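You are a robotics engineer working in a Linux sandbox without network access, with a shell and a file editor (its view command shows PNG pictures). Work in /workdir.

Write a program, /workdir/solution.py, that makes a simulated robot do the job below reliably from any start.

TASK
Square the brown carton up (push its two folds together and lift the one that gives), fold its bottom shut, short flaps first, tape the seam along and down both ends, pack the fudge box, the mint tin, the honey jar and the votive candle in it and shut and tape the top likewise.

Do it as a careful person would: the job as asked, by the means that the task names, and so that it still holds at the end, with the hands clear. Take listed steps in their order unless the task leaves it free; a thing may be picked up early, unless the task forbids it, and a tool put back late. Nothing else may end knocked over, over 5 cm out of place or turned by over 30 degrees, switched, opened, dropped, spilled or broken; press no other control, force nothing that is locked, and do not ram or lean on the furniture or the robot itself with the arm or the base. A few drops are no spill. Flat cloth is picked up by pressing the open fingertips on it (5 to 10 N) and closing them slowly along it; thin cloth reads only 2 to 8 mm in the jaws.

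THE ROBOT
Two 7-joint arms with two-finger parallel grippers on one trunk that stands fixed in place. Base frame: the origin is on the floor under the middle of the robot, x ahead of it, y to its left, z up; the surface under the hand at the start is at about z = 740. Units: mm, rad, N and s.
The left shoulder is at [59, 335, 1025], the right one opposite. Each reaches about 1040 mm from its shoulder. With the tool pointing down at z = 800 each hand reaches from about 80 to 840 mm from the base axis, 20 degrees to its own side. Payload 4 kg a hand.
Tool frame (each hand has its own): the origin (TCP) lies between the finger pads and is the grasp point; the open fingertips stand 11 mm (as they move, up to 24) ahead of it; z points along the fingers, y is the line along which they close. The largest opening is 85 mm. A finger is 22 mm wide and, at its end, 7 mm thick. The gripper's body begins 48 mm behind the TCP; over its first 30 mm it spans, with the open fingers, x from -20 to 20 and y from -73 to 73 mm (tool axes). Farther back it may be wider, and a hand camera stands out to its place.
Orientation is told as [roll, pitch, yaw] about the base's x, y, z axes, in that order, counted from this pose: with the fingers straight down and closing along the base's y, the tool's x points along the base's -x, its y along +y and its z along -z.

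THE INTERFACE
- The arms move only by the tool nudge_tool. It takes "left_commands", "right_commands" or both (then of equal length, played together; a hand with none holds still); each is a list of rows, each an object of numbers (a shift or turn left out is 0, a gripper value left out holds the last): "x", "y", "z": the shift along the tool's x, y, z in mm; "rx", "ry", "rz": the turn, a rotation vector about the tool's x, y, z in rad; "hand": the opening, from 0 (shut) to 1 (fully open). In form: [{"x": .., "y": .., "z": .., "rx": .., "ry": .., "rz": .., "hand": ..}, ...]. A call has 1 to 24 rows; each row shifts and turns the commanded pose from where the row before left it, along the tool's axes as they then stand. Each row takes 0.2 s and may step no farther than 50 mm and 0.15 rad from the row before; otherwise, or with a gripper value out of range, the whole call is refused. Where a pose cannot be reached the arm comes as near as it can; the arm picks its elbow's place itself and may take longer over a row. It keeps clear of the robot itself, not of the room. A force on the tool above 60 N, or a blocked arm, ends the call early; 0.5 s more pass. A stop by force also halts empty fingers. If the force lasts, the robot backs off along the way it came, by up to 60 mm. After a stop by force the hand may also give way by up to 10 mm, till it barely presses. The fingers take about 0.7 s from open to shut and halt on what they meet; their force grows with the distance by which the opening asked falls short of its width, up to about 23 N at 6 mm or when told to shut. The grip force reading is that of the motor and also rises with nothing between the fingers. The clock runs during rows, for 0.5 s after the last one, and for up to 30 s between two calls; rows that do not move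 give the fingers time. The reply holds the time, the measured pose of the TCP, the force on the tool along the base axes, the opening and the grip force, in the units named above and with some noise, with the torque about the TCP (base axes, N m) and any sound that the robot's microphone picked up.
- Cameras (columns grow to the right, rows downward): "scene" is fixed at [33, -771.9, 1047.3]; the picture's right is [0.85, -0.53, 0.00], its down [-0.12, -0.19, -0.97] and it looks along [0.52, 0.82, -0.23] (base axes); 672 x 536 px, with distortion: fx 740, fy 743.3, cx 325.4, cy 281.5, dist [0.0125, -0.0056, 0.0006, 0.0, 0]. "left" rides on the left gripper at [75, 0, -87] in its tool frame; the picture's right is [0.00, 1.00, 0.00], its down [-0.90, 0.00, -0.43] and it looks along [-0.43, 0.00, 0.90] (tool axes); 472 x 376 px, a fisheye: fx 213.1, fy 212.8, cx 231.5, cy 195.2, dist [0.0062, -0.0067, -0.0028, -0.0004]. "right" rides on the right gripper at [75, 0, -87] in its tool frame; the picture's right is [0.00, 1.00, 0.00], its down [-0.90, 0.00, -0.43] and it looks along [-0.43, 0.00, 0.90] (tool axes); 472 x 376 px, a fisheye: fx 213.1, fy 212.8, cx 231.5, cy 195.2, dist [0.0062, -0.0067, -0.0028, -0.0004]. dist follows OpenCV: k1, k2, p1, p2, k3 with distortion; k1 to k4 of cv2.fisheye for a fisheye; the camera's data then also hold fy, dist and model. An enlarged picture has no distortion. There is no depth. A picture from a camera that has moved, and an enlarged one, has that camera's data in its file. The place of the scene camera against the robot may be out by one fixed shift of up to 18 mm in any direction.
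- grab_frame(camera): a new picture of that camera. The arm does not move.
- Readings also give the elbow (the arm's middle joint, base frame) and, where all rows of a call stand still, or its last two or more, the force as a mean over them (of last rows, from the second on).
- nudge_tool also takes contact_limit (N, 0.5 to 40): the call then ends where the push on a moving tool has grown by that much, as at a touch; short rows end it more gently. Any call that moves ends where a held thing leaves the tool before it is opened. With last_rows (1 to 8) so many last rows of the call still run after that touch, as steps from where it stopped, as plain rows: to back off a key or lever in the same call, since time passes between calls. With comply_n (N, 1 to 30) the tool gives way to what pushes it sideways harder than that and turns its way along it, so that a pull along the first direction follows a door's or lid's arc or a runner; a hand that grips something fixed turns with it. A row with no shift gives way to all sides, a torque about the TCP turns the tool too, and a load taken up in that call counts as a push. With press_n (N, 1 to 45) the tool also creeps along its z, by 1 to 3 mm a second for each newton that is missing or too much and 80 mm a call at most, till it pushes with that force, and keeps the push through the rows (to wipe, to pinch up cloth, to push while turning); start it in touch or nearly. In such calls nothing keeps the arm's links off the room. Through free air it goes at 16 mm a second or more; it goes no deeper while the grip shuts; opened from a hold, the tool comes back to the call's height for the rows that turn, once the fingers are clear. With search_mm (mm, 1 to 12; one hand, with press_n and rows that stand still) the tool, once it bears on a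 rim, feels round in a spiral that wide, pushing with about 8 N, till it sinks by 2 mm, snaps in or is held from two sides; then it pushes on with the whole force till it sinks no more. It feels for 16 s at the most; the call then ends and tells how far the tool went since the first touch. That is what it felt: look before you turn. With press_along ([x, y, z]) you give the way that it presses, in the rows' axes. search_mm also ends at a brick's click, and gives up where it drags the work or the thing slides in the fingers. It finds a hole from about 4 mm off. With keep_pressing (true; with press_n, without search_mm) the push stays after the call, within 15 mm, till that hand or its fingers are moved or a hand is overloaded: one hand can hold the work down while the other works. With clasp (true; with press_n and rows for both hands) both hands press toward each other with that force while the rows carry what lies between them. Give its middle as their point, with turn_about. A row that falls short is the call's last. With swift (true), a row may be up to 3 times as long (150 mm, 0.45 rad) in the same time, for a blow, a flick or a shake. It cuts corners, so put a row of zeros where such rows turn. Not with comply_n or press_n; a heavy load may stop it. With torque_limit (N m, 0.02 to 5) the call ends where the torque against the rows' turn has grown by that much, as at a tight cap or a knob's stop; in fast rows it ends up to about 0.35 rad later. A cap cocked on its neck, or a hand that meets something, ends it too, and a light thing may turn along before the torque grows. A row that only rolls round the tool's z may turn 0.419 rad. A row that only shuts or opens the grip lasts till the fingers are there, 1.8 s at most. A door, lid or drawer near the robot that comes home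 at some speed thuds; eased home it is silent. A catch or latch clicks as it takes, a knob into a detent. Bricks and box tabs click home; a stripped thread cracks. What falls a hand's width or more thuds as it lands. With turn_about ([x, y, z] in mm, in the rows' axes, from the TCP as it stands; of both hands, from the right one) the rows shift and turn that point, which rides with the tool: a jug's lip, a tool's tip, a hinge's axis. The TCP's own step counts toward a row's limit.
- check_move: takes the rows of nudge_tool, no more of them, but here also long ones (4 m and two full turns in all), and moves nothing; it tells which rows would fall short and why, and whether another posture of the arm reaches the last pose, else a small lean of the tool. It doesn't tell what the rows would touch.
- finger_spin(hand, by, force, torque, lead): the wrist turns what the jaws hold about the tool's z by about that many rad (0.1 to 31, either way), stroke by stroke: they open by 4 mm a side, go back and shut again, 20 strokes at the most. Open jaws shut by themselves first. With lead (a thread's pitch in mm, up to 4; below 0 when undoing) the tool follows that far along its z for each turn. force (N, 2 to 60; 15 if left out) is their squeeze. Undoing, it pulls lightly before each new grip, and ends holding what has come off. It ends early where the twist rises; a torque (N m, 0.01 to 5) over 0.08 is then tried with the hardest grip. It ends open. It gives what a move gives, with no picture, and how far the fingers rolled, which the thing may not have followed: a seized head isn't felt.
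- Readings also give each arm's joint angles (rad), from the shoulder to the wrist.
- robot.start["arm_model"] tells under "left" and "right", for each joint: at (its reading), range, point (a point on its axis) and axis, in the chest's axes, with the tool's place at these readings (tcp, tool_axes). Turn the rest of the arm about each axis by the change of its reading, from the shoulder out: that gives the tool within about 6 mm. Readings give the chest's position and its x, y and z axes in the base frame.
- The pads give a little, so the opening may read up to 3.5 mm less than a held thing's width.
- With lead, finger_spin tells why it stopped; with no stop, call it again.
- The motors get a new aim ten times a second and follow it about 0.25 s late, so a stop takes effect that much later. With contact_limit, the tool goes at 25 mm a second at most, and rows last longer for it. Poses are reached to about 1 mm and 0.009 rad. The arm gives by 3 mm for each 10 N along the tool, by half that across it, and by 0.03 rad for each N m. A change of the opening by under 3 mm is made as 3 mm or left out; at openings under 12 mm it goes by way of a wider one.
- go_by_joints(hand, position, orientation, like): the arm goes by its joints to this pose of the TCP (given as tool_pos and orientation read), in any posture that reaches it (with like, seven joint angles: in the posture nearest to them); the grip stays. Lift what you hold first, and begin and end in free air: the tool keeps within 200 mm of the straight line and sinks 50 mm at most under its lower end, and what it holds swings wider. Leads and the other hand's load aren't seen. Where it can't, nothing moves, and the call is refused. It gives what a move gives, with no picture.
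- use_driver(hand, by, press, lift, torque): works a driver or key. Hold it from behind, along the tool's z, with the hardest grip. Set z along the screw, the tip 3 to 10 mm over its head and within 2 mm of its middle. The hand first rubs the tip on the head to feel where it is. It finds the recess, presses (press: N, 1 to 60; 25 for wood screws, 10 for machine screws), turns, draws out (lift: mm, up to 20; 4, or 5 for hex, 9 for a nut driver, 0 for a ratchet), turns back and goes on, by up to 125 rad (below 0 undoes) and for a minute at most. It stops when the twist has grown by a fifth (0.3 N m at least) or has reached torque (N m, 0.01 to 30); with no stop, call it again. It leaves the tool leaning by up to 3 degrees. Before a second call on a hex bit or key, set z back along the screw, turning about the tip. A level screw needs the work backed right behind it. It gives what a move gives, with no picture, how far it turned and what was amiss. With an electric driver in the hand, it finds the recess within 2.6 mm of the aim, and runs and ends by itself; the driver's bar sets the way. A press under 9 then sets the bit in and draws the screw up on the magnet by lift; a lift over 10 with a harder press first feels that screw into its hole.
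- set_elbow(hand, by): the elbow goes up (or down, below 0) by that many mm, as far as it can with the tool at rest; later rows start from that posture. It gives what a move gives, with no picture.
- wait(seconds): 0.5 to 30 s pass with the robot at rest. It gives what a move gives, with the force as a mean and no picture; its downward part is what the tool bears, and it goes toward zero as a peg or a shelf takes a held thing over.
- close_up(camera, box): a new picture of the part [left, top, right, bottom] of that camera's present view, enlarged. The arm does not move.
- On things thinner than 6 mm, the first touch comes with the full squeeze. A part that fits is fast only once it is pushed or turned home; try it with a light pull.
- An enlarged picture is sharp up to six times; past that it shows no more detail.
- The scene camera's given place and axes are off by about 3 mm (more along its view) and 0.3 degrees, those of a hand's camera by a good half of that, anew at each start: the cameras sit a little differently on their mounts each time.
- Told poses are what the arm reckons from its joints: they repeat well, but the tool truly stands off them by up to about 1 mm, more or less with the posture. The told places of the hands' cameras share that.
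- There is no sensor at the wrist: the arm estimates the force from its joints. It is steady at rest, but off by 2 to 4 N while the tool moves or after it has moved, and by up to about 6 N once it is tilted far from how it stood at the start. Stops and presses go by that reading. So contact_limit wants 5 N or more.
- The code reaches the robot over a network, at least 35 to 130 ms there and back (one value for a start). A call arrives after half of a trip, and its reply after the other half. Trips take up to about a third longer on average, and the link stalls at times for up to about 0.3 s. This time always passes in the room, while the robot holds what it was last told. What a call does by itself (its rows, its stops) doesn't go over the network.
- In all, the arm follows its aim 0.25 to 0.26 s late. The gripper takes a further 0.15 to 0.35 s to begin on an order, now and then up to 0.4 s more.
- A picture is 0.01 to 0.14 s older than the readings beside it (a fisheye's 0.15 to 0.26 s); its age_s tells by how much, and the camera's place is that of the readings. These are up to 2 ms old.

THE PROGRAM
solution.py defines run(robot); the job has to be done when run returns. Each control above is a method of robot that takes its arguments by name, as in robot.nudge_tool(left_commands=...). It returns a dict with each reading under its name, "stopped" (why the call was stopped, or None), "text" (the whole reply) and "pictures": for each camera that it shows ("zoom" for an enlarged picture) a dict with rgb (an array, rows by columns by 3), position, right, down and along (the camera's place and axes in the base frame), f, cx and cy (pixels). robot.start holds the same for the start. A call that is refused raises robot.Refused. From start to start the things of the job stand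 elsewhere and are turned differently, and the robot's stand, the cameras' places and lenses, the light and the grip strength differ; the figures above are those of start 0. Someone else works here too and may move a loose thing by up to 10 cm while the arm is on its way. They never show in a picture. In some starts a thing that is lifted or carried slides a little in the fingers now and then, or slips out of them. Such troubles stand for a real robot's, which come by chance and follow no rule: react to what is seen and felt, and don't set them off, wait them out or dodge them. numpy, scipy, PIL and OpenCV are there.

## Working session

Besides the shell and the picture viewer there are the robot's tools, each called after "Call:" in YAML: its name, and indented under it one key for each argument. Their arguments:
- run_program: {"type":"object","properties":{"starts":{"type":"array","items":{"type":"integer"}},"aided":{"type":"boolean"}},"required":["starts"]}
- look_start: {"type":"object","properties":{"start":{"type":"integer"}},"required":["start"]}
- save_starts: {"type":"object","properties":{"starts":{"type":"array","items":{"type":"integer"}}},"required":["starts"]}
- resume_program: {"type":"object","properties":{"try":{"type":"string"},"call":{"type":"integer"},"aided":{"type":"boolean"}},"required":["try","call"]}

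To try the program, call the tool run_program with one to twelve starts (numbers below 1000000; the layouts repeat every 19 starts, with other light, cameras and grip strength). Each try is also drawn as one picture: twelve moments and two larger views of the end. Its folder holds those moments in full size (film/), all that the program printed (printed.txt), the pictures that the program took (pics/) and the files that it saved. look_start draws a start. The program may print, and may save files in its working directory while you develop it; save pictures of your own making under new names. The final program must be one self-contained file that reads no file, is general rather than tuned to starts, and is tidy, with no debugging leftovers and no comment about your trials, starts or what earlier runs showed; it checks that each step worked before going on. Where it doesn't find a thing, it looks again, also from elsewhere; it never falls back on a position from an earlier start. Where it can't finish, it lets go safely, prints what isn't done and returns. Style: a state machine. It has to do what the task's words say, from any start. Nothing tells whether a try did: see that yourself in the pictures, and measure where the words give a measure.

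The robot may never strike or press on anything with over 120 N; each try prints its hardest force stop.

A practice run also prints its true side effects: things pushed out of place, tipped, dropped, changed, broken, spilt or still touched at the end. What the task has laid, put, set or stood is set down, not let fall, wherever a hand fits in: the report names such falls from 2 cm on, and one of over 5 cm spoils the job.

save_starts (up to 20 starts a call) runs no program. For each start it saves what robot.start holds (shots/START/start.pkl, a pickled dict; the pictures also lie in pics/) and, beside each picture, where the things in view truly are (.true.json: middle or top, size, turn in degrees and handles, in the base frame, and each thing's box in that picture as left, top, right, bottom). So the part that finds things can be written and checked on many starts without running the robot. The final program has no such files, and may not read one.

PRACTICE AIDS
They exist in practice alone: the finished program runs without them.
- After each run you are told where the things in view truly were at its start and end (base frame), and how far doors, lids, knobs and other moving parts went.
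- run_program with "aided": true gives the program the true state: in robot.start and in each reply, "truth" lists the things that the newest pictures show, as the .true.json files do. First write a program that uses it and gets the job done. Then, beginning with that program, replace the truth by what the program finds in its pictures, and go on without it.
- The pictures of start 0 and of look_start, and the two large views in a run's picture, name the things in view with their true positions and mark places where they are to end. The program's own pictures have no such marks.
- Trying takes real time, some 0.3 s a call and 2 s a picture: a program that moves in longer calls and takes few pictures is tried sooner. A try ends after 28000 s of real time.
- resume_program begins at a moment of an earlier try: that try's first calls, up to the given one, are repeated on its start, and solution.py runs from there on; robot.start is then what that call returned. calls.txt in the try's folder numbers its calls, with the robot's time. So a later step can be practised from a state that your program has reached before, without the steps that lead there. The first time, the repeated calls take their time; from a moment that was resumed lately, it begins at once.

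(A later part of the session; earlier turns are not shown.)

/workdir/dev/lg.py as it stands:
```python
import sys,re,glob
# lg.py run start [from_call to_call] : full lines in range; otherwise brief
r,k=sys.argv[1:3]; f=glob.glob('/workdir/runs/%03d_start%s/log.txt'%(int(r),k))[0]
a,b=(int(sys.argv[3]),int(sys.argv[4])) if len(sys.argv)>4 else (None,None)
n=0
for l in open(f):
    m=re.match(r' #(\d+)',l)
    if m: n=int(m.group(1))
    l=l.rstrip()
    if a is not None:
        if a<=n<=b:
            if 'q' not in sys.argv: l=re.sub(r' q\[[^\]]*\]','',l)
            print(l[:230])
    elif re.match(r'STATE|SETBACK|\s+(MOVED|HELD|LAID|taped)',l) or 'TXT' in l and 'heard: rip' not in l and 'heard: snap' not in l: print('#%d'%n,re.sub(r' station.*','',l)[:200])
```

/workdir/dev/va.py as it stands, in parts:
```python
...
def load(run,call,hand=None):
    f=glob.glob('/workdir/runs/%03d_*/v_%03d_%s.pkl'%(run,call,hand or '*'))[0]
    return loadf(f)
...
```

Call:
run_program:
  starts: [1,2,3,5,9,10,13,14]
  aided: true

```text
start 1: the program ran to its end; ended at 23 s after 12 calls; force stops 0; side effects: none; picture: runs/049_start1/film.png
truly, at the start (base frame, mm): brown carton middle [387.0, -66.0, 742.0], turned -114.0 degrees; fudge box middle [497.0, 124.0, 755.0], turned 94.0 degrees; brown carton inside top [347.0, -48.0, 818.0], turned -114.0 degrees; mint tin middle [487.0, 235.0, 752.0], turned 107.0 degrees; honey jar middle [610.0, 76.0, 761.0], turned 104.0 degrees; votive candle middle [394.0, 161.0, 759.0], turned -100.0 degrees; brown carton back top flap middle [408.0, -239.0, 751.0], turned to 0.0 degrees (shut 90.0, open 0.0); brown carton front top flap middle [468.0, -103.0, 742.0], turned to 0.0 degrees (shut 90.0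, open 0.0); brown carton left top flap middle [479.0, -69.0, 748.0], turned to 0.0 degrees (shut 90.0, open 0.0); brown carton back wall middle [326.0, -203.0, 751.0], turned to 178.0 degrees (shut 90.0, open 0.0); brown carton left wall middle [402.0, -34.0, 748.0], turned to 2.0 degrees (shut 90.0, open 0.0); brown carton back bottom flap middle [245.0, -167.0, 751.0], turned to 0.0 degrees (shut 90.0, open 0.0); brown carton front bottom flap middle [306.0, -30.0, 742.0], turned to 0.0 degrees (shut 90.0, open 0.0); brown carton left bottom flap middle [324.0, 0.0, 748.0], turned to 0.0 degrees (shut 90.0, open 0.0); marker pen middle [820.0, 350.0, 749.0], turned -58.0 degrees; brown carton right bottom flap middle [234.0, -201.0, 744.0], turned to -0.0 degrees (shut 90.0, open 0.0)
truly, at the end (base frame, mm): brown carton middle [387.0, -66.0, 742.0], turned -114.0 degrees; fudge box middle [497.0, 124.0, 755.0], turned 94.0 degrees; brown carton inside top [347.0, -48.0, 818.0], turned -114.0 degrees; mint tin middle [487.0, 235.0, 752.0], turned 107.0 degrees; honey jar middle [610.0, 76.0, 761.0], turned 104.0 degrees; votive candle middle [394.0, 161.0, 759.0], turned -100.0 degrees; brown carton right wall middle [312.0, -236.0, 744.0], turned to 2.0 degrees (shut 90.0, open 0.0); brown carton right top flap middle [390.0, -270.0, 744.0], turned to -0.0 degrees (shut 90.0, open 0.0); brown carton back wall middle [326.0, -203.0, 751.0], turned to 178.0 degrees (shut 90.0, open 0.0); brown carton right bottom flap middle [234.0, -201.0, 744.0], turned to -0.0 degrees (shut 90.0, open 0.0); brown carton back top flap middle [408.0, -239.0, 751.0], turned to 0.0 degrees (shut 90.0, open 0.0); brown carton back bottom flap middle [245.0, -167.0, 751.0], turned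 to 0.0 degrees (shut 90.0, open 0.0); green tape gun middle [423.0, -517.0, 769.0], turned 9.0 degrees; brown carton front top flap middle [468.0, -103.0, 742.0], turned to 0.0 degrees (shut 90.0, open 0.0); brown carton front bottom flap middle [306.0, -30.0, 742.0], turned to 0.0 degrees (shut 90.0, open 0.0); brown carton left wall middle [402.0, -34.0, 748.0], turned to 2.0 degrees (shut 90.0, open 0.0)
truly, parts that move: brown carton back top flap turns from 90 (shut) to 0 (open) degrees: 0 at the start, 0 to 0 on the way, 0 at the end; brown carton front top flap turns from 90 (shut) to 0 (open) degrees: 0 at the start, 0 to 0 on the way, 0 at the end; brown carton left top flap turns from 90 (shut) to 0 (open) degrees: 0 at the start, 0 to 0 on the way, 0 at the end; brown carton back wall turns from 90 (shut) to 0 (open) degrees: 178 at the start, 178 to 178 on the way, 178 at the end; brown carton left wall turns from 90 (shut) to 0 (open) degrees: 2 at the start, 2 to 2 on the way, 2 at the end; brown carton back bottom flap turns from 90 (shut) to 0 (open) degrees: 0 at the start, 0 to 0 on the way, 0 at the end; brown carton front bottom flap turns from 90 (shut) to 0 (open) degrees: 0 at the start, 0 to 0 on the way, 0 at the end; brown carton left bottom flap turns from 90 (shut) to 0 (open) degrees: 0 at the start, 0 to 0 on the way, 0 at the end
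square_up (bottom): right hand out of reach, approached as far as the arm can: row 4 (row 4: joint 4, 7 at its end (1 is at the shoulder); short by 16.0 mm and 0.0 rad)
letting go: right hand out of reach, approached as far as the arm can: row 1 (row 1: joint 4, 7 at its end (1 is at the shoulder); short by 11.0 mm and 0.0 rad)
Not done: square the carton up, fold the bottom shut, tape the bottom, turn the carton over, pack the fudge box, pack the mint tin, pack the honey jar, pack the votive candle, fold the top shut, tape the top

start 2: the program ran to its end; ended at 232 s after 109 calls; force stops 0; side effects: favor gun is still touched; picture: runs/049_start2/film.png
truly, at the start (base frame, mm): brown carton middle [543.0, -250.0, 742.0], turned -78.0 degrees; fudge box middle [636.0, 7.0, 755.0], turned -19.0 degrees; brown carton inside top [499.0, -260.0, 818.0], turned -78.0 degrees; mint tin middle [429.0, 149.0, 752.0], turned -140.0 degrees; honey jar middle [517.0, -81.0, 761.0], turned -180.0 degrees; votive candle middle [418.0, -17.0, 759.0], turned 120.0 degrees; brown carton back bottom flap middle [487.0, -415.0, 751.0], turned to 0.0 degrees (shut 90.0, open 0.0); brown carton right bottom flap middle [498.0, -449.0, 744.0], turned to -0.0 degrees (shut 90.0, open 0.0); brown carton back wall middle [574.0, -397.0, 751.0], turned to 178.0 degrees (shut 90.0, open 0.0); brown carton right wall middle [581.0, -432.0, 744.0], turned to 2.0 degrees (shut 90.0, open 0.0); green tape gun middle [466.0, -649.0, 769.0], turned -3.0 degrees; brown carton right top flap middle [664.0, -414.0, 744.0], turned to -0.0 degrees (shut 90.0, open 0.0); brown carton back top flap middle [661.0, -379.0, 751.0], turned to 0.0 degrees (shut 90.0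, open 0.0); brown carton front bottom flap middle [456.0, -269.0, 742.0], turned to 0.0 degrees (shut 90.0, open 0.0); brown carton left bottom flap middle [453.0, -234.0, 748.0], turned to 0.0 degrees (shut 90.0, open 0.0); brown carton left wall middle [536.0, -216.0, 748.0], turned to 2.0 degrees (shut 90.0, open 0.0)
truly, at the end (base frame, mm): brown carton middle [366.0, -283.0, 866.0], turned -84.0 degrees; fudge box middle [636.0, 7.0, 755.0], turned -19.0 degrees; brown carton inside top [442.0, -275.0, 911.0], turned -84.0 degrees; mint tin middle [429.0, 149.0, 752.0], turned -140.0 degrees; green tape gun middle [514.0, -652.0, 1077.0], turned -11.0 degrees; brown carton left bottom flap middle [433.0, -205.0, 911.0], turned to 92.9 degrees (shut 90.0, open 0.0); brown carton back bottom flap middle [481.0, -277.0, 917.0], turned to 90.4 degrees (shut 90.0, open 0.0); brown carton front bottom flap middle [404.0, -279.0, 917.0], turned to 90.3 degrees (shut 90.0, open 0.0); brown carton back wall middle [519.0, -273.0, 866.0], turned to 92.6 degrees (shut 90.0, open 0.0); brown carton left wall middle [431.0, -167.0, 866.0], turned to 87.4 degrees (shut 90.0, open 0.0); brown carton right bottom flap middle [452.0, -351.0, 912.0], turned to 92.1 degrees (shut 90.0, open 0.0); brown carton right wall middle [455.0, -389.0, 866.0], turned to 87.4 degrees (shut 90.0, open 0.0); brown carton back top flap middle [518.0, -273.0, 778.0], turned to 1.6 degrees (shut 90.0, open 0.0); brown carton front top flap middle [366.0, -283.0, 778.0], turned to 0.5 degrees (shut 90.0, open 0.0); brown carton right top flap middle [455.0, -389.0, 782.0], turned to -0.0 degrees (shut 90.0, open 0.0); leaflet middle [795.0, -278.0, 873.0], turned -77.0 degrees
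truly, parts that move: brown carton back bottom flap turns from 90 (shut) to 0 (open) degrees: 0 at the start, 0 to 90.4 on the way, 90.4 at the end; brown carton right bottom flap turns from 90 (shut) to 0 (open) degrees: -0 at the start, -0 to 152.9 on the way, 92.1 at the end; brown carton back wall turns from 90 (shut) to 0 (open) degrees: 178 at the start, 45 to 178 on the way, 92.6 at the end; brown carton right wall turns from 90 (shut) to 0 (open) degrees: 2 at the start, 2 to 135 on the way, 87.4 at the end; brown carton right top flap turns from 90 (shut) to 0 (open) degrees: -0 at the start, -0 to -0 on the way, -0 at the end; brown carton back top flap turns from 90 (shut) to 0 (open) degrees: 0 at the start, -0.1 to 2 on the way, 1.6 at the end; brown carton front bottom flap turns from 90 (shut) to 0 (open) degrees: 0 at the start, 0 to 90.4 on the way, 90.3 at the end; brown carton left bottom flap turns from 90 (shut) to 0 (open) degrees: 0 at the start, 0 to 154.2 on the way, 92.9 at the end
tape (bottom): right hand out of reach, approached as far as the arm can: row 9 (row 9: joint 6, 7 at its end (1 is at the shoulder); short by 3.0 mm and 0.105 rad)
letting go: right hand out of reach, approached as far as the arm can: row 2 (row 2: joint 6, 7 at its end (1 is at the shoulder); short by 23.0 mm and 0.0 rad)
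Not done: tape the bottom, turn the carton over, pack the fudge box, pack the mint tin, pack the honey jar, pack the votive candle, fold the top shut, tape the top

start 3: the program ran to its end; ended at 408 s after 221 calls; force stops 0; side effects: none; picture: runs/049_start3/film.png
truly, at the start (base frame, mm): brown carton middle [392.0, -99.0, 742.0], turned -86.0 degrees; fudge box middle [490.0, 198.0, 755.0], turned 110.0 degrees; brown carton inside top [348.0, -103.0, 818.0], turned -86.0 degrees; mint tin middle [384.0, 156.0, 752.0], turned -149.0 degrees; honey jar middle [376.0, 245.0, 761.0], turned 41.0 degrees; votive candle middle [620.0, 64.0, 759.0], turned -145.0 degrees; brown carton back top flap middle [492.0, -242.0, 751.0], turned to 0.0 degrees (shut 90.0, open 0.0); brown carton back wall middle [403.0, -249.0, 751.0], turned to 178.0 degrees (shut 90.0, open 0.0); brown carton front top flap middle [481.0, -93.0, 742.0], turned to 0.0 degrees (shut 90.0, open 0.0); brown carton left top flap middle [474.0, -58.0, 748.0], turned to 0.0 degrees (shut 90.0, open 0.0); brown carton back bottom flap middle [315.0, -256.0, 751.0], turned to 0.0 degrees (shut 90.0, open 0.0); brown carton left wall middle [389.0, -64.0, 748.0], turned to 2.0 degrees (shut 90.0, open 0.0); brown carton front bottom flap middle [303.0, -106.0, 742.0], turned to 0.0 degrees (shut 90.0, open 0.0); brown carton left bottom flap middle [305.0, -71.0, 748.0], turned to 0.0 degrees (shut 90.0, open 0.0); green tape gun middle [556.0, -506.0, 769.0], turned 3.0 degrees; leaflet middle [817.0, -114.0, 873.0], turned -91.0 degrees
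truly, at the end (base frame, mm): brown carton middle [520.0, -198.0, 792.0], turned -91.0 degrees; fudge box middle [495.0, 201.0, 755.0], turned 110.0 degrees; brown carton inside top [443.0, -198.0, 748.0], turned -91.0 degrees; mint tin middle [384.0, 156.0, 752.0], turned -149.0 degrees; honey jar middle [376.0, 245.0, 761.0], turned 41.0 degrees; votive candle middle [620.0, 64.0, 759.0], turned -145.0 degrees; brown carton left top flap middle [444.0, -89.0, 877.0], turned to 0.0 degrees (shut 90.0, open 0.0); brown carton right top flap middle [442.0, -313.0, 877.0], turned to -0.0 degrees (shut 90.0, open 0.0); brown carton left wall middle [444.0, -89.0, 792.0], turned to 87.4 degrees (shut 90.0, open 0.0); brown carton right wall middle [442.0, -313.0, 792.0], turned to 87.4 degrees (shut 90.0, open 0.0); green tape gun middle [556.0, -505.0, 769.0], turned 4.0 degrees; brown carton back top flap middle [367.0, -204.0, 881.0], turned to 1.3 degrees (shut 90.0, open 0.0); brown carton front top flap middle [519.0, -198.0, 881.0], turned to 0.5 degrees (shut 90.0, open 0.0); brown carton left bottom flap middle [445.0, -127.0, 746.0], turned to 90.0 degrees (shut 90.0, open 0.0); brown carton right bottom flap middle [441.0, -275.0, 746.0], turned to 90.3 degrees (shut 90.0, open 0.0)
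truly, parts that move: brown carton back top flap turns from 90 (shut) to 0 (open) degrees: 0 at the start, -0.1 to 2.1 on the way, 1.3 at the end; brown carton back wall turns from 90 (shut) to 0 (open) degrees: 178 at the start, 45 to 178 on the way, 92.6 at the end; brown carton front top flap turns from 90 (shut) to 0 (open) degrees: 0 at the start, 0 to 1.6 on the way, 0.5 at the end; brown carton left top flap turns from 90 (shut) to 0 (open) degrees: 0 at the start, 0 to 0 on the way, 0 at the end; brown carton back bottom flap turns from 90 (shut) to 0 (open) degrees: 0 at the start, 0 to 90.4 on the way, 90.3 at the end; brown carton left wall turns from 90 (shut) to 0 (open) degrees: 2 at the start, 2 to 135 on the way, 87.4 at the end; brown carton front bottom flap turns from 90 (shut) to 0 (open) degrees: 0 at the start, 0 to 90.3 on the way, 90.3 at the end; brown carton left bottom flap turns from 90 (shut) to 0 (open) degrees: 0 at the start, 0 to 151 on the way, 90 at the end
pack (top): left hand out of reach, approached as far as the arm can: row 10 (row 10: joint 6 at its end (1 is at the shoulder); short by 6.0 mm and 0.0 rad)
pack (top): left hand out of reach, approached as far as the arm can: row 10 (row 10: joint 6 at its end (1 is at the shoulder); short by 6.0 mm and 0.0 rad)
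pack (top): left hand out of reach, approached as far as the arm can: row 10 (row 10: joint 6 at its end (1 is at the shoulder); short by 5.0 mm and 0.0 rad)
pack (top): left hand out of reach, approached as far as the arm can: row 10 (row 10: joint 6 at its end (1 is at the shoulder); short by 4.0 mm and 0.0 rad)
Not done: pack the fudge box, pack the mint tin, pack the honey jar, pack the votive candle, fold the top shut, tape the top

start 5: the program ran to its end; ended at 604 s after 313 calls; force stops 0; side effects: none; picture: runs/049_start5/film.png
truly, at the start (base frame, mm): brown carton middle [417.0, -267.0, 742.0], turned -86.0 degrees; fudge box middle [464.0, -42.0, 755.0], turned 66.0 degrees; brown carton inside top [372.0, -270.0, 818.0], turned -86.0 degrees; mint tin middle [452.0, 122.0, 752.0], turned -136.0 degrees; honey jar middle [294.0, -90.0, 761.0], turned 102.0 degrees; votive candle middle [295.0, 16.0, 759.0], turned 15.0 degrees; green tape gun middle [454.0, -636.0, 769.0], turned 5.0 degrees; brown carton right wall middle [430.0, -452.0, 744.0], turned to 2.0 degrees (shut 90.0, open 0.0); brown carton back wall middle [427.0, -417.0, 751.0], turned to 178.0 degrees (shut 90.0, open 0.0); brown carton right bottom flap middle [345.0, -458.0, 744.0], turned to -0.0 degrees (shut 90.0, open 0.0); brown carton back bottom flap middle [339.0, -423.0, 751.0], turned to 0.0 degrees (shut 90.0, open 0.0); brown carton right top flap middle [514.0, -446.0, 744.0], turned to -0.0 degrees (shut 90.0, open 0.0); leaflet middle [748.0, -205.0, 873.0], turned -80.0 degrees; brown carton back top flap middle [516.0, -410.0, 751.0], turned to 0.0 degrees (shut 90.0, open 0.0); brown carton left top flap middle [499.0, -226.0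, 748.0], turned to 0.0 degrees (shut 90.0, open 0.0); brown carton left wall middle [414.0, -232.0, 748.0], turned to 2.0 degrees (shut 90.0, open 0.0)
truly, at the end (base frame, mm): brown carton middle [528.0, -244.0, 792.0], turned -89.0 degrees; green tape gun middle [458.0, -635.0, 769.0], turned 7.0 degrees; brown carton right top flap middle [451.0, -322.0, 839.0], turned to 90.6 degrees (shut 90.0, open 0.0); brown carton left top flap middle [452.0, -175.0, 837.0], turned to 92.8 degrees (shut 90.0, open 0.0); brown carton right wall middle [453.0, -361.0, 792.0], turned to 87.4 degrees (shut 90.0, open 0.0); brown carton left wall middle [450.0, -137.0, 792.0], turned to 87.4 degrees (shut 90.0, open 0.0); brown carton back top flap middle [413.0, -253.0, 843.0], turned to 90.2 degrees (shut 90.0, open 0.0); brown carton front top flap middle [490.0, -245.0, 843.0], turned to 90.4 degrees (shut 90.0, open 0.0); brown carton back wall middle [375.0, -253.0, 792.0], turned to 92.6 degrees (shut 90.0, open 0.0)
truly, parts that move: brown carton right wall turns from 90 (shut) to 0 (open) degrees: 2 at the start, 2 to 135 on the way, 87.4 at the end; brown carton back wall turns from 90 (shut) to 0 (open) degrees: 178 at the start, 45 to 178 on the way, 92.6 at the end; brown carton right bottom flap turns from 90 (shut) to 0 (open) degrees: -0 at the start, -0 to 152.7 on the way, 89.7 at the end; brown carton back bottom flap turns from 90 (shut) to 0 (open) degrees: 0 at the start, 0 to 90.4 on the way, 90 at the end; brown carton right top flap turns from 90 (shut) to 0 (open) degrees: -0 at the start, -0 to 150.5 on the way, 90.6 at the end; brown carton back top flap turns from 90 (shut) to 0 (open) degrees: 0 at the start, 0 to 90.3 on the way, 90.2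 at the end; brown carton left top flap turns from 90 (shut) to 0 (open) degrees: 0 at the start, 0 to 154.1 on the way, 92.8 at the end; brown carton left wall turns from 90 (shut) to 0 (open) degrees: 2 at the start, 2 to 135 on the way, 87.4 at the end
fudge box 0.7843031287193298
mint tin 0.5889092087745667
honey jar 0.780709445476532
votive candle 0.47894442081451416
The carton is packed and taped.

start 9: the program ran to its end; ended at 370 s after 183 calls; force stops 0; side effects: favor mints is still touched; picture: runs/049_start9/film.png
truly, at the start (base frame, mm): brown carton middle [566.0, 84.0, 742.0], turned -95.0 degrees; fudge box middle [519.0, 400.0, 755.0], turned -129.0 degrees; brown carton inside top [522.0, 88.0, 818.0], turned -95.0 degrees; mint tin middle [371.0, 146.0, 752.0], turned 138.0 degrees; honey jar middle [661.0, 246.0, 761.0], turned 72.0 degrees; votive candle middle [583.0, 252.0, 759.0], turned 179.0 degrees; brown carton back bottom flap middle [465.0, -58.0, 751.0], turned to 0.0 degrees (shut 90.0, open 0.0); brown carton right bottom flap middle [466.0, -94.0, 744.0], turned to -0.0 degrees (shut 90.0, open 0.0); brown carton back wall middle [554.0, -66.0, 751.0], turned to 178.0 degrees (shut 90.0, open 0.0); brown carton right wall middle [551.0, -101.0, 744.0], turned to 2.0 degrees (shut 90.0, open 0.0); brown carton back top flap middle [642.0, -73.0, 751.0], turned to 0.0 degrees (shut 90.0, open 0.0); brown carton right top flap middle [636.0, -108.0, 744.0], turned to -0.0 degrees (shut 90.0, open 0.0); brown carton front bottom flap middle [478.0, 91.0, 742.0], turned to 0.0 degrees (shut 90.0, open 0.0); brown carton left bottom flap middle [484.0, 126.0, 748.0], turned to 0.0 degrees (shut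 90.0, open 0.0); brown carton left wall middle [569.0, 119.0, 748.0], turned to 2.0 degrees (shut 90.0, open 0.0); brown carton front top flap middle [655.0, 77.0, 742.0], turned to 0.0 degrees (shut 90.0, open 0.0)
truly, at the end (base frame, mm): brown carton middle [499.0, -164.0, 792.0], turned -90.0 degrees; fudge box middle [393.0, -153.0, 761.0], turned 89.0 degrees; brown carton inside top [423.0, -164.0, 748.0], turned -90.0 degrees; mint tin middle [369.0, 148.0, 753.0], turned 138.0 degrees; honey jar middle [661.0, 246.0, 761.0], turned 72.0 degrees; brown carton left wall middle [422.0, -56.0, 792.0], turned to 87.4 degrees (shut 90.0, open 0.0); brown carton left top flap middle [422.0, -56.0, 877.0], turned to 0.1 degrees (shut 90.0, open 0.0); brown carton left bottom flap middle [424.0, -94.0, 746.0], turned to 89.9 degrees (shut 90.0, open 0.0); brown carton back bottom flap middle [384.0, -171.0, 742.0], turned to 90.2 degrees (shut 90.0, open 0.0); brown carton back wall middle [346.0, -171.0, 792.0], turned to 92.6 degrees (shut 90.0, open 0.0); brown carton front bottom flap middle [461.0, -164.0, 742.0], turned to 90.2 degrees (shut 90.0, open 0.0); brown carton back top flap middle [345.0, -171.0, 881.0], turned to -1.0 degrees (shut 90.0, open 0.0); brown carton right top flap middle [423.0, -279.0, 877.0], turned to -0.1 degrees (shut 90.0, open 0.0); brown carton front top flap middle [499.0, -164.0, 881.0], turned to 0.6 degrees (shut 90.0, open 0.0); brown carton right bottom flap middle [422.0, -241.0, 746.0], turned to 89.9 degrees (shut 90.0, open 0.0); brown carton right wall middle [423.0, -279.0, 792.0], turned to 87.4 degrees (shut 90.0, open 0.0)
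truly, parts that move: brown carton back bottom flap turns from 90 (shut) to 0 (open) degrees: 0 at the start, 0 to 90.4 on the way, 90.2 at the end; brown carton right bottom flap turns from 90 (shut) to 0 (open) degrees: -0 at the start, -0 to 153.5 on the way, 89.9 at the end; brown carton back wall turns from 90 (shut) to 0 (open) degrees: 178 at the start, 45 to 178 on the way, 92.6 at the end; brown carton right wall turns from 90 (shut) to 0 (open) degrees: 2 at the start, 2 to 135 on the way, 87.4 at the end; brown carton back top flap turns from 90 (shut) to 0 (open) degrees: 0 at the start, -1 to 2.1 on the way, -1 at the end; brown carton right top flap turns from 90 (shut) to 0 (open) degrees: -0 at the start, -0.1 to -0 on the way, -0.1 at the end; brown carton front bottom flap turns from 90 (shut) to 0 (open) degrees: 0 at the start, 0 to 90.4 on the way, 90.2 at the end; brown carton left bottom flap turns from 90 (shut) to 0 (open) degrees: 0 at the start, 0 to 151.4 on the way, 89.9 at the end
fudge box 0.7945957183837891
pack (top): stopped in row 4 (left hand): the force on the tool changed by as much as was asked; the commanded pose now lies on the row's line, as far along as the tool got
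letting go: stopped in row 2 (left hand): the force on the tool changed by as much as was asked; the commanded pose now lies on the row's line, as far along as the tool got
Not done: pack the mint tin, pack the honey jar, pack the votive candle, fold the top shut, tape the top

start 10: the program ran to its end; ended at 711 s after 365 calls; force stops 0; side effects: none; picture: runs/049_start10/film.png
truly, at the start (base frame, mm): brown carton middle [494.0, -64.0, 742.0], turned -96.0 degrees; fudge box middle [671.0, 163.0, 755.0], turned -94.0 degrees; brown carton inside top [450.0, -59.0, 818.0], turned -96.0 degrees; mint tin middle [508.0, 191.0, 752.0], turned 98.0 degrees; honey jar middle [660.0, 296.0, 761.0], turned 48.0 degrees; votive candle middle [502.0, 307.0, 759.0], turned 74.0 degrees; brown carton left wall middle [498.0, -29.0, 748.0], turned to 2.0 degrees (shut 90.0, open 0.0); brown carton left bottom flap middle [413.0, -20.0, 748.0], turned to 0.0 degrees (shut 90.0, open 0.0); brown carton front bottom flap middle [406.0, -55.0, 742.0], turned to 0.0 degrees (shut 90.0, open 0.0); brown carton back wall middle [478.0, -213.0, 751.0], turned to 178.0 degrees (shut 90.0, open 0.0); brown carton back bottom flap middle [390.0, -204.0, 751.0], turned to 0.0 degrees (shut 90.0, open 0.0); brown carton left top flap middle [582.0, -38.0, 748.0], turned to 0.0 degrees (shut 90.0, open 0.0); brown carton front top flap middle [582.0, -73.0, 742.0], turned to 0.0 degrees (shut 90.0, open 0.0); brown carton right bottom flap middle [390.0, -239.0, 744.0], turned to -0.0 degrees (shut 90.0, open 0.0); brown carton back top flap middle [566.0, -222.0, 751.0], turned to 0.0 degrees (shut 90.0, open 0.0); green tape gun middle [573.0,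 -411.0, 769.0], turned -6.0 degrees
truly, at the end (base frame, mm): brown carton middle [526.0, -187.0, 792.0], turned -89.0 degrees; brown carton right top flap middle [449.0, -265.0, 839.0], turned to 90.7 degrees (shut 90.0, open 0.0); brown carton left top flap middle [449.0, -118.0, 838.0], turned to 91.0 degrees (shut 90.0, open 0.0); brown carton right wall middle [451.0, -303.0, 792.0], turned to 87.5 degrees (shut 90.0, open 0.0); brown carton left wall middle [447.0, -80.0, 792.0], turned to 87.5 degrees (shut 90.0, open 0.0); green tape gun middle [583.0, -402.0, 769.0], turned -2.0 degrees; brown carton back top flap middle [410.0, -195.0, 843.0], turned to 90.2 degrees (shut 90.0, open 0.0); brown carton front top flap middle [487.0, -188.0, 843.0], turned to 90.3 degrees (shut 90.0, open 0.0)
truly, parts that move: brown carton left wall turns from 90 (shut) to 0 (open) degrees: 2 at the start, 2 to 135 on the way, 87.5 at the end; brown carton left bottom flap turns from 90 (shut) to 0 (open) degrees: 0 at the start, 0 to 151.2 on the way, 89.7 at the end; brown carton front bottom flap turns from 90 (shut) to 0 (open) degrees: 0 at the start, 0 to 90.3 on the way, 90 at the end; brown carton back wall turns from 90 (shut) to 0 (open) degrees: 178 at the start, 45 to 178 on the way, 92.5 at the end; brown carton back bottom flap turns from 90 (shut) to 0 (open) degrees: 0 at the start, 0 to 90.4 on the way, 90 at the end; brown carton left top flap turns from 90 (shut) to 0 (open) degrees: 0 at the start, 0 to 151.2 on the way, 91 at the end; brown carton front top flap turns from 90 (shut) to 0 (open) degrees: 0 at the start, -1.1 to 90.4 on the way, 90.3 at the end; brown carton right bottom flap turns from 90 (shut) to 0 (open) degrees: -0 at the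 start, -0 to 152.1 on the way, 89.7 at the end
fudge box 0.8173221349716187
mint tin 0.6459000110626221
honey jar 0.6754782199859619
votive candle 0.580929696559906
tape (top): the tape gun slipped out of the right hand
tape (top): right hand out of reach, approached as far as the arm can: row 5 (row 5: joint 6 at its end (1 is at the shoulder); short by 9.0 mm and 0.0 rad)
The carton is packed and taped.

start 13: the program ran to its end; ended at 308 s after 156 calls; force stops 0; side effects: favor fudge is still touched; picture: runs/049_start13/film.png
truly, at the start (base frame, mm): brown carton middle [344.0, -186.0, 742.0], turned -71.0 degrees; fudge box middle [607.0, 204.0, 755.0], turned -28.0 degrees; brown carton inside top [301.0, -200.0, 818.0], turned -71.0 degrees; mint tin middle [345.0, 160.0, 752.0], turned -91.0 degrees; honey jar middle [438.0, 36.0, 761.0], turned -8.0 degrees; votive candle middle [536.0, -82.0, 759.0], turned 161.0 degrees; green tape gun middle [430.0, -526.0, 769.0], turned 24.0 degrees; brown carton back top flap middle [476.0, -299.0, 751.0], turned to 0.0 degrees (shut 90.0, open 0.0); brown carton back wall middle [392.0, -328.0, 751.0], turned to 178.0 degrees (shut 90.0, open 0.0); brown carton back bottom flap middle [307.0, -356.0, 751.0], turned to 0.0 degrees (shut 90.0, open 0.0); leaflet middle [721.0, -124.0, 873.0], turned -98.0 degrees; brown carton front top flap middle [428.0, -157.0, 742.0], turned to 0.0 degrees (shut 90.0, open 0.0); brown carton left top flap middle [413.0, -125.0, 748.0], turned to 0.0 degrees (shut 90.0, open 0.0); brown carton left wall middle [332.0, -152.0, 748.0], turned to 2.0 degrees (shut 90.0, open 0.0); brown carton front bottom flap middle [259.0, -214.0, 742.0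], turned to 0.0 degrees (shut 90.0, open 0.0); brown carton left bottom flap middle [252.0, -179.0, 748.0], turned to 0.0 degrees (shut 90.0, open 0.0)
truly, at the end (base frame, mm): brown carton middle [480.0, -258.0, 792.0], turned -91.0 degrees; fudge box middle [604.0, 207.0, 755.0], turned -27.0 degrees; brown carton inside top [403.0, -256.0, 748.0], turned -91.0 degrees; mint tin middle [345.0, 160.0, 752.0], turned -91.0 degrees; honey jar middle [438.0, 36.0, 761.0], turned -8.0 degrees; votive candle middle [536.0, -82.0, 759.0], turned 161.0 degrees; marker pen middle [820.0, 300.0, 749.0], turned -58.0 degrees; brown carton right top flap middle [401.0, -371.0, 877.0], turned to 0.1 degrees (shut 90.0, open 0.0); green tape gun middle [439.0, -530.0, 769.0], turned 24.0 degrees; brown carton right wall middle [401.0, -372.0, 792.0], turned to 87.4 degrees (shut 90.0, open 0.0); leaflet middle [721.0, -124.0, 873.0], turned -98.0 degrees; brown carton back top flap middle [327.0, -261.0, 881.0], turned to 1.3 degrees (shut 90.0, open 0.0); brown carton front top flap middle [480.0, -258.0, 881.0], turned to 0.8 degrees (shut 90.0, open 0.0); brown carton right bottom flap middle [400.0, -333.0, 746.0], turned to 90.0 degrees (shut 90.0, open 0.0); brown carton back wall middle [326.0, -261.0, 792.0], turned to 92.6 degrees (shut 90.0, open 0.0); brown carton left wall middle [406.0, -148.0, 792.0], turned to 87.4 degrees (shut 90.0, open 0.0)
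truly, parts that move: brown carton back top flap turns from 90 (shut) to 0 (open) degrees: 0 at the start, 0 to 2.9 on the way, 1.3 at the end; brown carton back wall turns from 90 (shut) to 0 (open) degrees: 178 at the start, 45 to 178 on the way, 92.6 at the end; brown carton back bottom flap turns from 90 (shut) to 0 (open) degrees: 0 at the start, 0 to 90.4 on the way, 90.3 at the end; brown carton front top flap turns from 90 (shut) to 0 (open) degrees: 0 at the start, 0 to 1.7 on the way, 0.8 at the end; brown carton left top flap turns from 90 (shut) to 0 (open) degrees: 0 at the start, 0 to 0 on the way, 0 at the end; brown carton left wall turns from 90 (shut) to 0 (open) degrees: 2 at the start, 2 to 135 on the way, 87.4 at the end; brown carton front bottom flap turns from 90 (shut) to 0 (open) degrees: 0 at the start, 0 to 90.3 on the way, 90.3 at the end; brown carton left bottom flap turns from 90 (shut) to 0 (open) degrees: 0 at the start, 0 to 151.4 on the way, 90 at the end
pack (top): left hand out of reach, approached as far as the arm can: row 9 (row 9: joint 6 at its end (1 is at the shoulder); short by 3.0 mm and 0.035 rad)
letting go: stopped in row 2 (left hand): the force on the tool changed by as much as was asked; the commanded pose now lies on the row's line, as far along as the tool got
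Not done: pack the fudge box, pack the mint tin, pack the honey jar, pack the votive candle, fold the top shut, tape the top

start 14: the program ran to its end; ended at 145 s after 85 calls; force stops 1, the hardest at 60 N; side effects: none; picture: runs/049_start14/film.png
truly, at the start (base frame, mm): brown carton middle [324.0, -94.0, 742.0], turned -72.0 degrees; fudge box middle [590.0, 67.0, 755.0], turned 159.0 degrees; brown carton inside top [281.0, -107.0, 818.0], turned -72.0 degrees; mint tin middle [319.0, 152.0, 752.0], turned 27.0 degrees; honey jar middle [421.0, 112.0, 761.0], turned -176.0 degrees; votive candle middle [372.0, 280.0, 759.0], turned -97.0 degrees; brown carton back top flap middle [454.0, -209.0, 751.0], turned to 0.0 degrees (shut 90.0, open 0.0); leaflet middle [670.0, -221.0, 873.0], turned -87.0 degrees; brown carton right top flap middle [461.0, -243.0, 744.0], turned to -0.0 degrees (shut 90.0, open 0.0); brown carton back wall middle [370.0, -236.0, 751.0], turned to 178.0 degrees (shut 90.0, open 0.0); brown carton right wall middle [381.0, -270.0, 744.0], turned to 2.0 degrees (shut 90.0, open 0.0); brown carton right bottom flap middle [300.0, -296.0, 744.0], turned to -0.0 degrees (shut 90.0, open 0.0); brown carton back bottom flap middle [285.0, -263.0, 751.0], turned to 0.0 degrees (shut 90.0, open 0.0); brown carton front top flap middle [408.0, -66.0, 742.0], turned to 0.0 degrees (shut 90.0, open 0.0); brown carton left top flap middle [394.0, -34.0, 748.0], turned to 0.0 degrees (shut 90.0, open 0.0); brown carton left wall middle [313.0, -60.0, 748.0], turned to 2.0 degrees (shut 90.0, open 0.0)
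truly, at the end (base frame, mm): brown carton middle [341.0, -143.0, 742.0], turned -71.0 degrees; fudge box middle [590.0, 67.0, 755.0], turned 159.0 degrees; brown carton inside top [299.0, -157.0, 818.0], turned -71.0 degrees; mint tin middle [319.0, 152.0, 752.0], turned 27.0 degrees; honey jar middle [421.0, 112.0, 761.0], turned -176.0 degrees; votive candle middle [372.0, 280.0, 759.0], turned -97.0 degrees; brown carton back wall middle [343.0, -149.0, 895.0], turned to 92.6 degrees (shut 90.0, open 0.0); brown carton back top flap middle [427.0, -120.0, 895.0], turned to 0.0 degrees (shut 90.0, open 0.0); brown carton back bottom flap middle [259.0, -178.0, 895.0], turned to 0.0 degrees (shut 90.0, open 0.0); brown carton right wall middle [378.0, -252.0, 819.0], turned to 87.4 degrees (shut 90.0, open 0.0); brown carton right top flap middle [459.0, -224.0, 818.0], turned to 0.0 degrees (shut 90.0, open 0.0); brown carton left wall middle [306.0, -40.0, 819.0], turned to 87.4 degrees (shut 90.0, open 0.0); brown carton left top flap middle [386.0, -13.0, 819.0], turned to -0.0 degrees (shut 90.0, open 0.0); brown carton right bottom flap middle [298.0, -279.0, 818.0], turned to -0.0 degrees (shut 90.0, open 0.0); brown carton left bottom flap middle [226.0, -68.0, 819.0], turned to -0.0 degrees (shut 90.0, open 0.0); brown carton front top flap middle [425.0, -114.0, 742.0], turned to 0.0 degrees (shut 90.0, open 0.0)
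truly, parts that move: brown carton back top flap turns from 90 (shut) to 0 (open) degrees: 0 at the start, 0 to 0 on the way, 0 at the end; brown carton right top flap turns from 90 (shut) to 0 (open) degrees: -0 at the start, -0 to -0 on the way, 0 at the end; brown carton back wall turns from 90 (shut) to 0 (open) degrees: 178 at the start, 45 to 178 on the way, 92.6 at the end; brown carton right wall turns from 90 (shut) to 0 (open) degrees: 2 at the start, 2 to 135 on the way, 87.4 at the end; brown carton right bottom flap turns from 90 (shut) to 0 (open) degrees: -0 at the start, -0 to -0 on the way, -0 at the end; brown carton back bottom flap turns from 90 (shut) to 0 (open) degrees: 0 at the start, 0 to 0 on the way, 0 at the end; brown carton front top flap turns from 90 (shut) to 0 (open) degrees: 0 at the start, 0 to 0 on the way, 0 at the end; brown carton left top flap turns from 90 (shut) to 0 (open) degrees: 0 at the start, 0 to 0 on the way, -0 at the end
square_up (bottom): stopped in row 13 (left hand): the force on the tool passed its limit at 60 N (the readings are from after the stop); the commanded pose is now the measured one
square_up (bottom): the flat carton is not where it was
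survey (bottom): the carton, the tape gun or one of the goods is not found
survey (bottom): the carton, the tape gun or one of the goods is not found
survey (bottom): the carton, the tape gun or one of the goods is not found
survey (bottom): the carton, the tape gun or one of the goods is not found
Not done: square the carton up, fold the bottom shut, tape the bottom, turn the carton over, pack the fudge box, pack the mint tin, pack the honey jar, pack the votive candle, fold the top shut, tape the top
```

```bash
cd /workdir; S='s/ (bb|fb|lb|rb|bt|ft|lt|rt)=-?[0-9]+//g; s/right hand out of reach, approached as far as the arm can//; s/left hand out of reach, approached as far as the arm can//'; echo 1; python3 dev/lg.py 49 1 4 12 q | grep -E "^ #.*t[0-9]+ [a-z]|STATE" | sed -E "$S"; echo 2; python3 dev/lg.py 49 2 101 109 q | grep -E "^ #.*t[0-9]+ [a-z]|STATE"| sed -E "$S"; echo 14; python3 dev/lg.py 49 14 4 20 q | grep -E "^ #.*t[0-9]+ [a-z]|STATE"| sed -E "$S"; for k in 3 13 10; do echo $k; grep -B1 "out of reach" runs/049_start$k/log.txt | grep "^ #" | head -1 | sed -E "$S"; done; echo 9;  python3 dev/lg.py 49 9 170 183 q | grep -E "^ #.*t[0-9]+ [a-z]|STATE|fit|HELD|MOV"| sed -E "$S"; python3 - <<'EOF'
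import pickle,numpy as np
s=pickle.load(open('/workdir/shots/0/start.pkl','rb'))
for h in('left','right'): print(np.round(s['arm_model'][h]['range'],2).tolist())
EOF
```

```text
1
STATE square_up bottom call 4 carton [ 355.4 -134.7  -24.2] station [ 440. -200.    0.]
 #5 t14 square_up:923  L F[-1 0 -1] e[0 -0 1] g0 q[0.2 0.7 -0.6 1.7 0.4 0.9 -2.1] R F[1 -1 1] e[0 -1 -1] g0 q[-0.1 0.2 -0.2 2.5 0.1 0.5 -2.1]  y-24 t0
 #8 pic right C(357 -135 746) y-24 t0 rw=2
 #9 t18 square_up:931  L F[-1 1 0] e[-0 -1 0] g0 q[0.2 0.8 -0.5 1.8 0.5 0.7 -2.2] R F[-0 1 0] e[1 1 16] g0 q[-0.5 0.5 -0.7 2.5 1.0 0.4 -3.1] C(357 -135 746) y-24 t0 rw=2
 #11 t22 rise:812  L F[0 -0 0] e[1 1 -0] g0 q[0.1 0.5 -0.8 1.3 0.2 1.4 -2.0] C(357 -135 746) y-24 t0 rw=2
 #12 t23 rise:812  R F[0 0 -0] e[6 9 -266] g0 q[-0.6 0.5 -0.8 2.5 1.0 0.4 -3.1] C(357 -135 746) y-24 t0 rw=2
2
 #101 t213 lay_tape:1218  R F[1 -1 -2] e[-0 1 -1] g22 q[-1.5 -1.5 -0.5 1.7 -1.2 1.7 0.6] C(443 -279 866) y6 t90 rw=87
 #102 t214 lay_tape:1218  R F[-1 2 -2] e[-1 1 -1] g22 q[-1.5 -1.4 -0.5 1.9 -1.3 1.7 0.7] C(443 -279 866) y6 t90 rw=87
 #103 t215 lay_tape:1218  R F[-0 2 -0] e[-0 1 -1] g22 q[-1.6 -1.2 -0.5 2.0 -1.3 1.7 0.8] C(443 -279 866) y6 t90 rw=87
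 #104 t220 lay_tape:1219  R F[1 1 -2] e[-0 2 -1] g22 q[-1.9 -0.2 -0.8 1.6 -0.9 1.5 1.1] C(443 -279 866) y6 t90 rw=87
 #105 t221 lay_tape:1220  L F[2 -1 -1] e[0 1 2] g0 q[0.3 1.2 -1.0 0.6 -0.1 1.5 1.5] C(443 -278 866) y6 t90 rw=87
 #106 t227 return_gun:1126  R F[-1 3 -4] e[-0 2 1] g22 q[-1.1 0.7 -1.3 0.9 0.8 1.9 2.2] C(443 -278 866) y6 t90 rw=87
 #107 t230 return_gun:1126  R F[0 -0 -2] e[-0 6 181] g22 q[-1.2 0.9 -1.7 0.9 1.1 2.1 3.1] C(443 -278 866) y6 t90 rw=87
 #109 t232 rise:812  R F[-1 -0 -3] e[0 1 -49] g22 q[-1.2 0.9 -1.7 0.9 1.1 2.1 3.1] C(443 -278 866) y6 t90 rw=87
14
STATE square_up bottom call 4 carton [ 345.6 -162.9   17.6] station [ 390. -200.    0.]
 #5 t14 square_up:923  L F[2 -2 -1] e[-1 0 0] g0 q[0.8 0.4 -0.2 2.1 0.1 0.6 -2.9] R F[1 -1 1] e[-0 -0 -1] g0 q[-0.3 0.4 -0.2 2.1 0.1 0.7 -1.3]
 #7 pic left C(347 -165 746) y18 t0 rw=2
 #8 pic right C(347 -165 746) y18 t0 rw=2
 #9 t16 square_up:931  L F[-1 -0 0] e[-0 -0 -1] g0 q[1.0 0.6 0.1 2.2 -0.2 0.3 -2.7] R F[1 1 0] e[1 -0 0] g0 q[-0.2 0.6 -0.2 2.1 0.2 0.4 -1.4] C(347 -165 746) y18 t0 rw=2
 #10 t19 square_up:932  L F[-7 20 -1] e[-7 14 -4] g0 q[1.0 0.6 0.1 2.1 -0.2 0.4 -2.7] R F[5 -19 1] e[4 -10 2] g0 q[-0.1 0.6 -0.1 2.2 0.2 0.4 -1.4] C(344 -158 752) y18 t3 rw=5
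 #11 t22 square_up:938  L F[-3 12 3] e[-3 7 -1] g0 q[1.0 0.5 0.1 2.1 -0.1 0.6 -2.7] R F[3 -8 1] e[2 -5 1] g0 q[-0.1 0.6 -0.1 2.2 0.2 0.4 -1.4] C(347 -167 782) y18 t19 rw=21
 #12 t24 square_up:939  L F[-2 6 -2] e[-2 3 -1] g0 q[1.0 0.6 0.1 2.1 -0.2 0.4 -2.7] R F[1 -4 4] e[1 -2 1] g0 q[0.0 0.3 -0.1 2.1 0.3 0.7 -1.6] C(347 -167 798) y18 t0 rw=45
 #13 t30 square_up:940  L F[-3 14 2] e[-3 5 -1] g0 q[0.5 0.3 -0.5 2.2 -0.2 0.1 -2.7] R F[4 -11 1] e[1 -5 -0] g0 q[0.4 0.3 -0.1 2.1 0.4 0.9 -2.1] C(344 -156 895) y17 t45 rw=135
 #15 t36 square_up:944  L F[1 -0 1] e[0 -1 2] g0 q[0.5 0.8 -0.4 2.5 -0.1 -0.5 -2.5] R F[0 0 -1] e[-11 35 5] g0 q[0.5 0.3 -0.1 2.1 0.5 0.9 -2.2] C(339 -137 818) y19 t0 rw=94
 #17 t40 rise:812  L F[-0 -1 -1] e[0 -1 0] g0 q[-0.4 -0.2 -0.9 2.0 -0.6 0.9 -2.1] C(339 -137 818) y19 t0 rw=94
 #18 t42 rise:812  R F[-0 1 0] e[-0 -0 -0] g0 q[0.5 0.1 -0.1 1.8 0.4 1.4 -1.9] C(342 -146 819) y19 t0 rw=87
STATE square_up bottom call 18 carton [ 344.5 -160.7   19.2] station [ 390. -200.    0.]
 #19 t44 square_up:923  L F[1 0 -1] e[1 -1 -0] g0 q[0.6 0.4 -0.4 2.1 0.2 0.6 -3.1] R F[0 0 -1] e[0 -0 -0] g0 q[-0.1 0.4 -0.0 2.1 0.0 0.7 -1.2] C(342 -146 819) y19 t0 rw=87
3
 #147 t293 pack:1334  L F[-0 1 -1] e[3 6 -2] g50 q[0.8 1.1 -0.9 0.1 0.7 2.0 0.5] C(443 -201 792) y-1 t90 rw=87 
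13
 #151 t297 pack:1334  L F[-1 -0 -2] e[20 40 -3] g50 q[0.9 1.1 -0.6 0.1 -2.8 -2.1 -2.1] C(404 -260 792) y-1 t90 rw=87 
10
 #298 t567 take_gun:1109  R F[-0 1 -6] e[-0 -1 -8] g22 q[-0.7 0.9 -0.0 0.2 0.0 2.1 -1.1]  y1 t90 
9
 #170 pic left  y0 t90
   fit good_shape [370.5 147.3   5.2] s0.71 d [ 0.7  0.5 10.8]
 #171 t339 pick:1306  L F[1 1 -1] e[0 -0 1] g51 q[0.1 0.7 -0.6 2.1 0.8 0.5 -0.8]  y0 t90
    HELD mint tin [ 0.8 -0.3 13.6] tilt 0
 #173 t343 pick:1311  L F[1 -2 -2] e[0 -0 1] g51 q[-0.2 0.3 -1.0 1.8 0.3 1.2 -0.3] C(422 -168 792) y0 t90 rw=87
 #174 t347 pack:1334  L F[-0 0 -2] e[2 -1 -0] g51 q[0.8 0.8 -0.4 0.8 0.1 1.3 -2.6] C(422 -168 792) y0 t90 rw=87
 #176 pic left C(422 -168 792) y0 t90 rw=87
   fit open_shape [ 420.8 -166.1    0.6    2.5] s0.87 d [0.3 0.6 0.3 0.8]
 #177 t349 pack:1341  L F[0 -2 -1] e[0 1 -1] g51 q[0.8 0.8 -0.4 1.0 0.2 1.2 -2.6] C(422 -168 792) y0 t90 rw=87
 #178 t357 pack:1342  L F[1 0 2] e[0 1 1] g51 q[0.8 1.0 -0.3 1.2 0.2 0.8 -2.6] C(422 -168 792) y0 t90 rw=87
 #180 t361 rise:812  L F[-0 -2 -1] e[-0 0 -0] g51 q[0.8 0.8 -0.4 0.9 0.1 1.3 -2.6] C(422 -168 792) y0 t90 rw=87
 #181 t362 rise:812  R F[-0 1 -0] e[0 0 0] g85 q[-0.8 0.1 -0.1 1.7 0.0 1.4 0.7] C(422 -168 792) y0 t90 rw=87
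 #182 t366 put_back:1317  L F[-0 -1 2] e[-2 -1 -0] g51 q[-0.0 0.6 -0.8 2.1 0.6 0.7 -0.6]  y0 t90
 #183 t370 put_back:1318  L F[0 -2 2] e[-2 0 1] g51 q[0.1 0.7 -0.6 2.1 0.8 0.5 -0.8]  y0 t90
[[-3.05, 3.05], [-2.2, 2.2], [-3.05, 3.05], [0.03, 2.53], [-3.05, 3.05], [-2.04, 2.04], [-3.05, 3.05]]
[[-3.05, 3.05], [-2.2, 2.2], [-3.05, 3.05], [0.03, 2.53], [-3.05, 3.05], [-2.04, 2.04], [-3.05, 3.05]]
```

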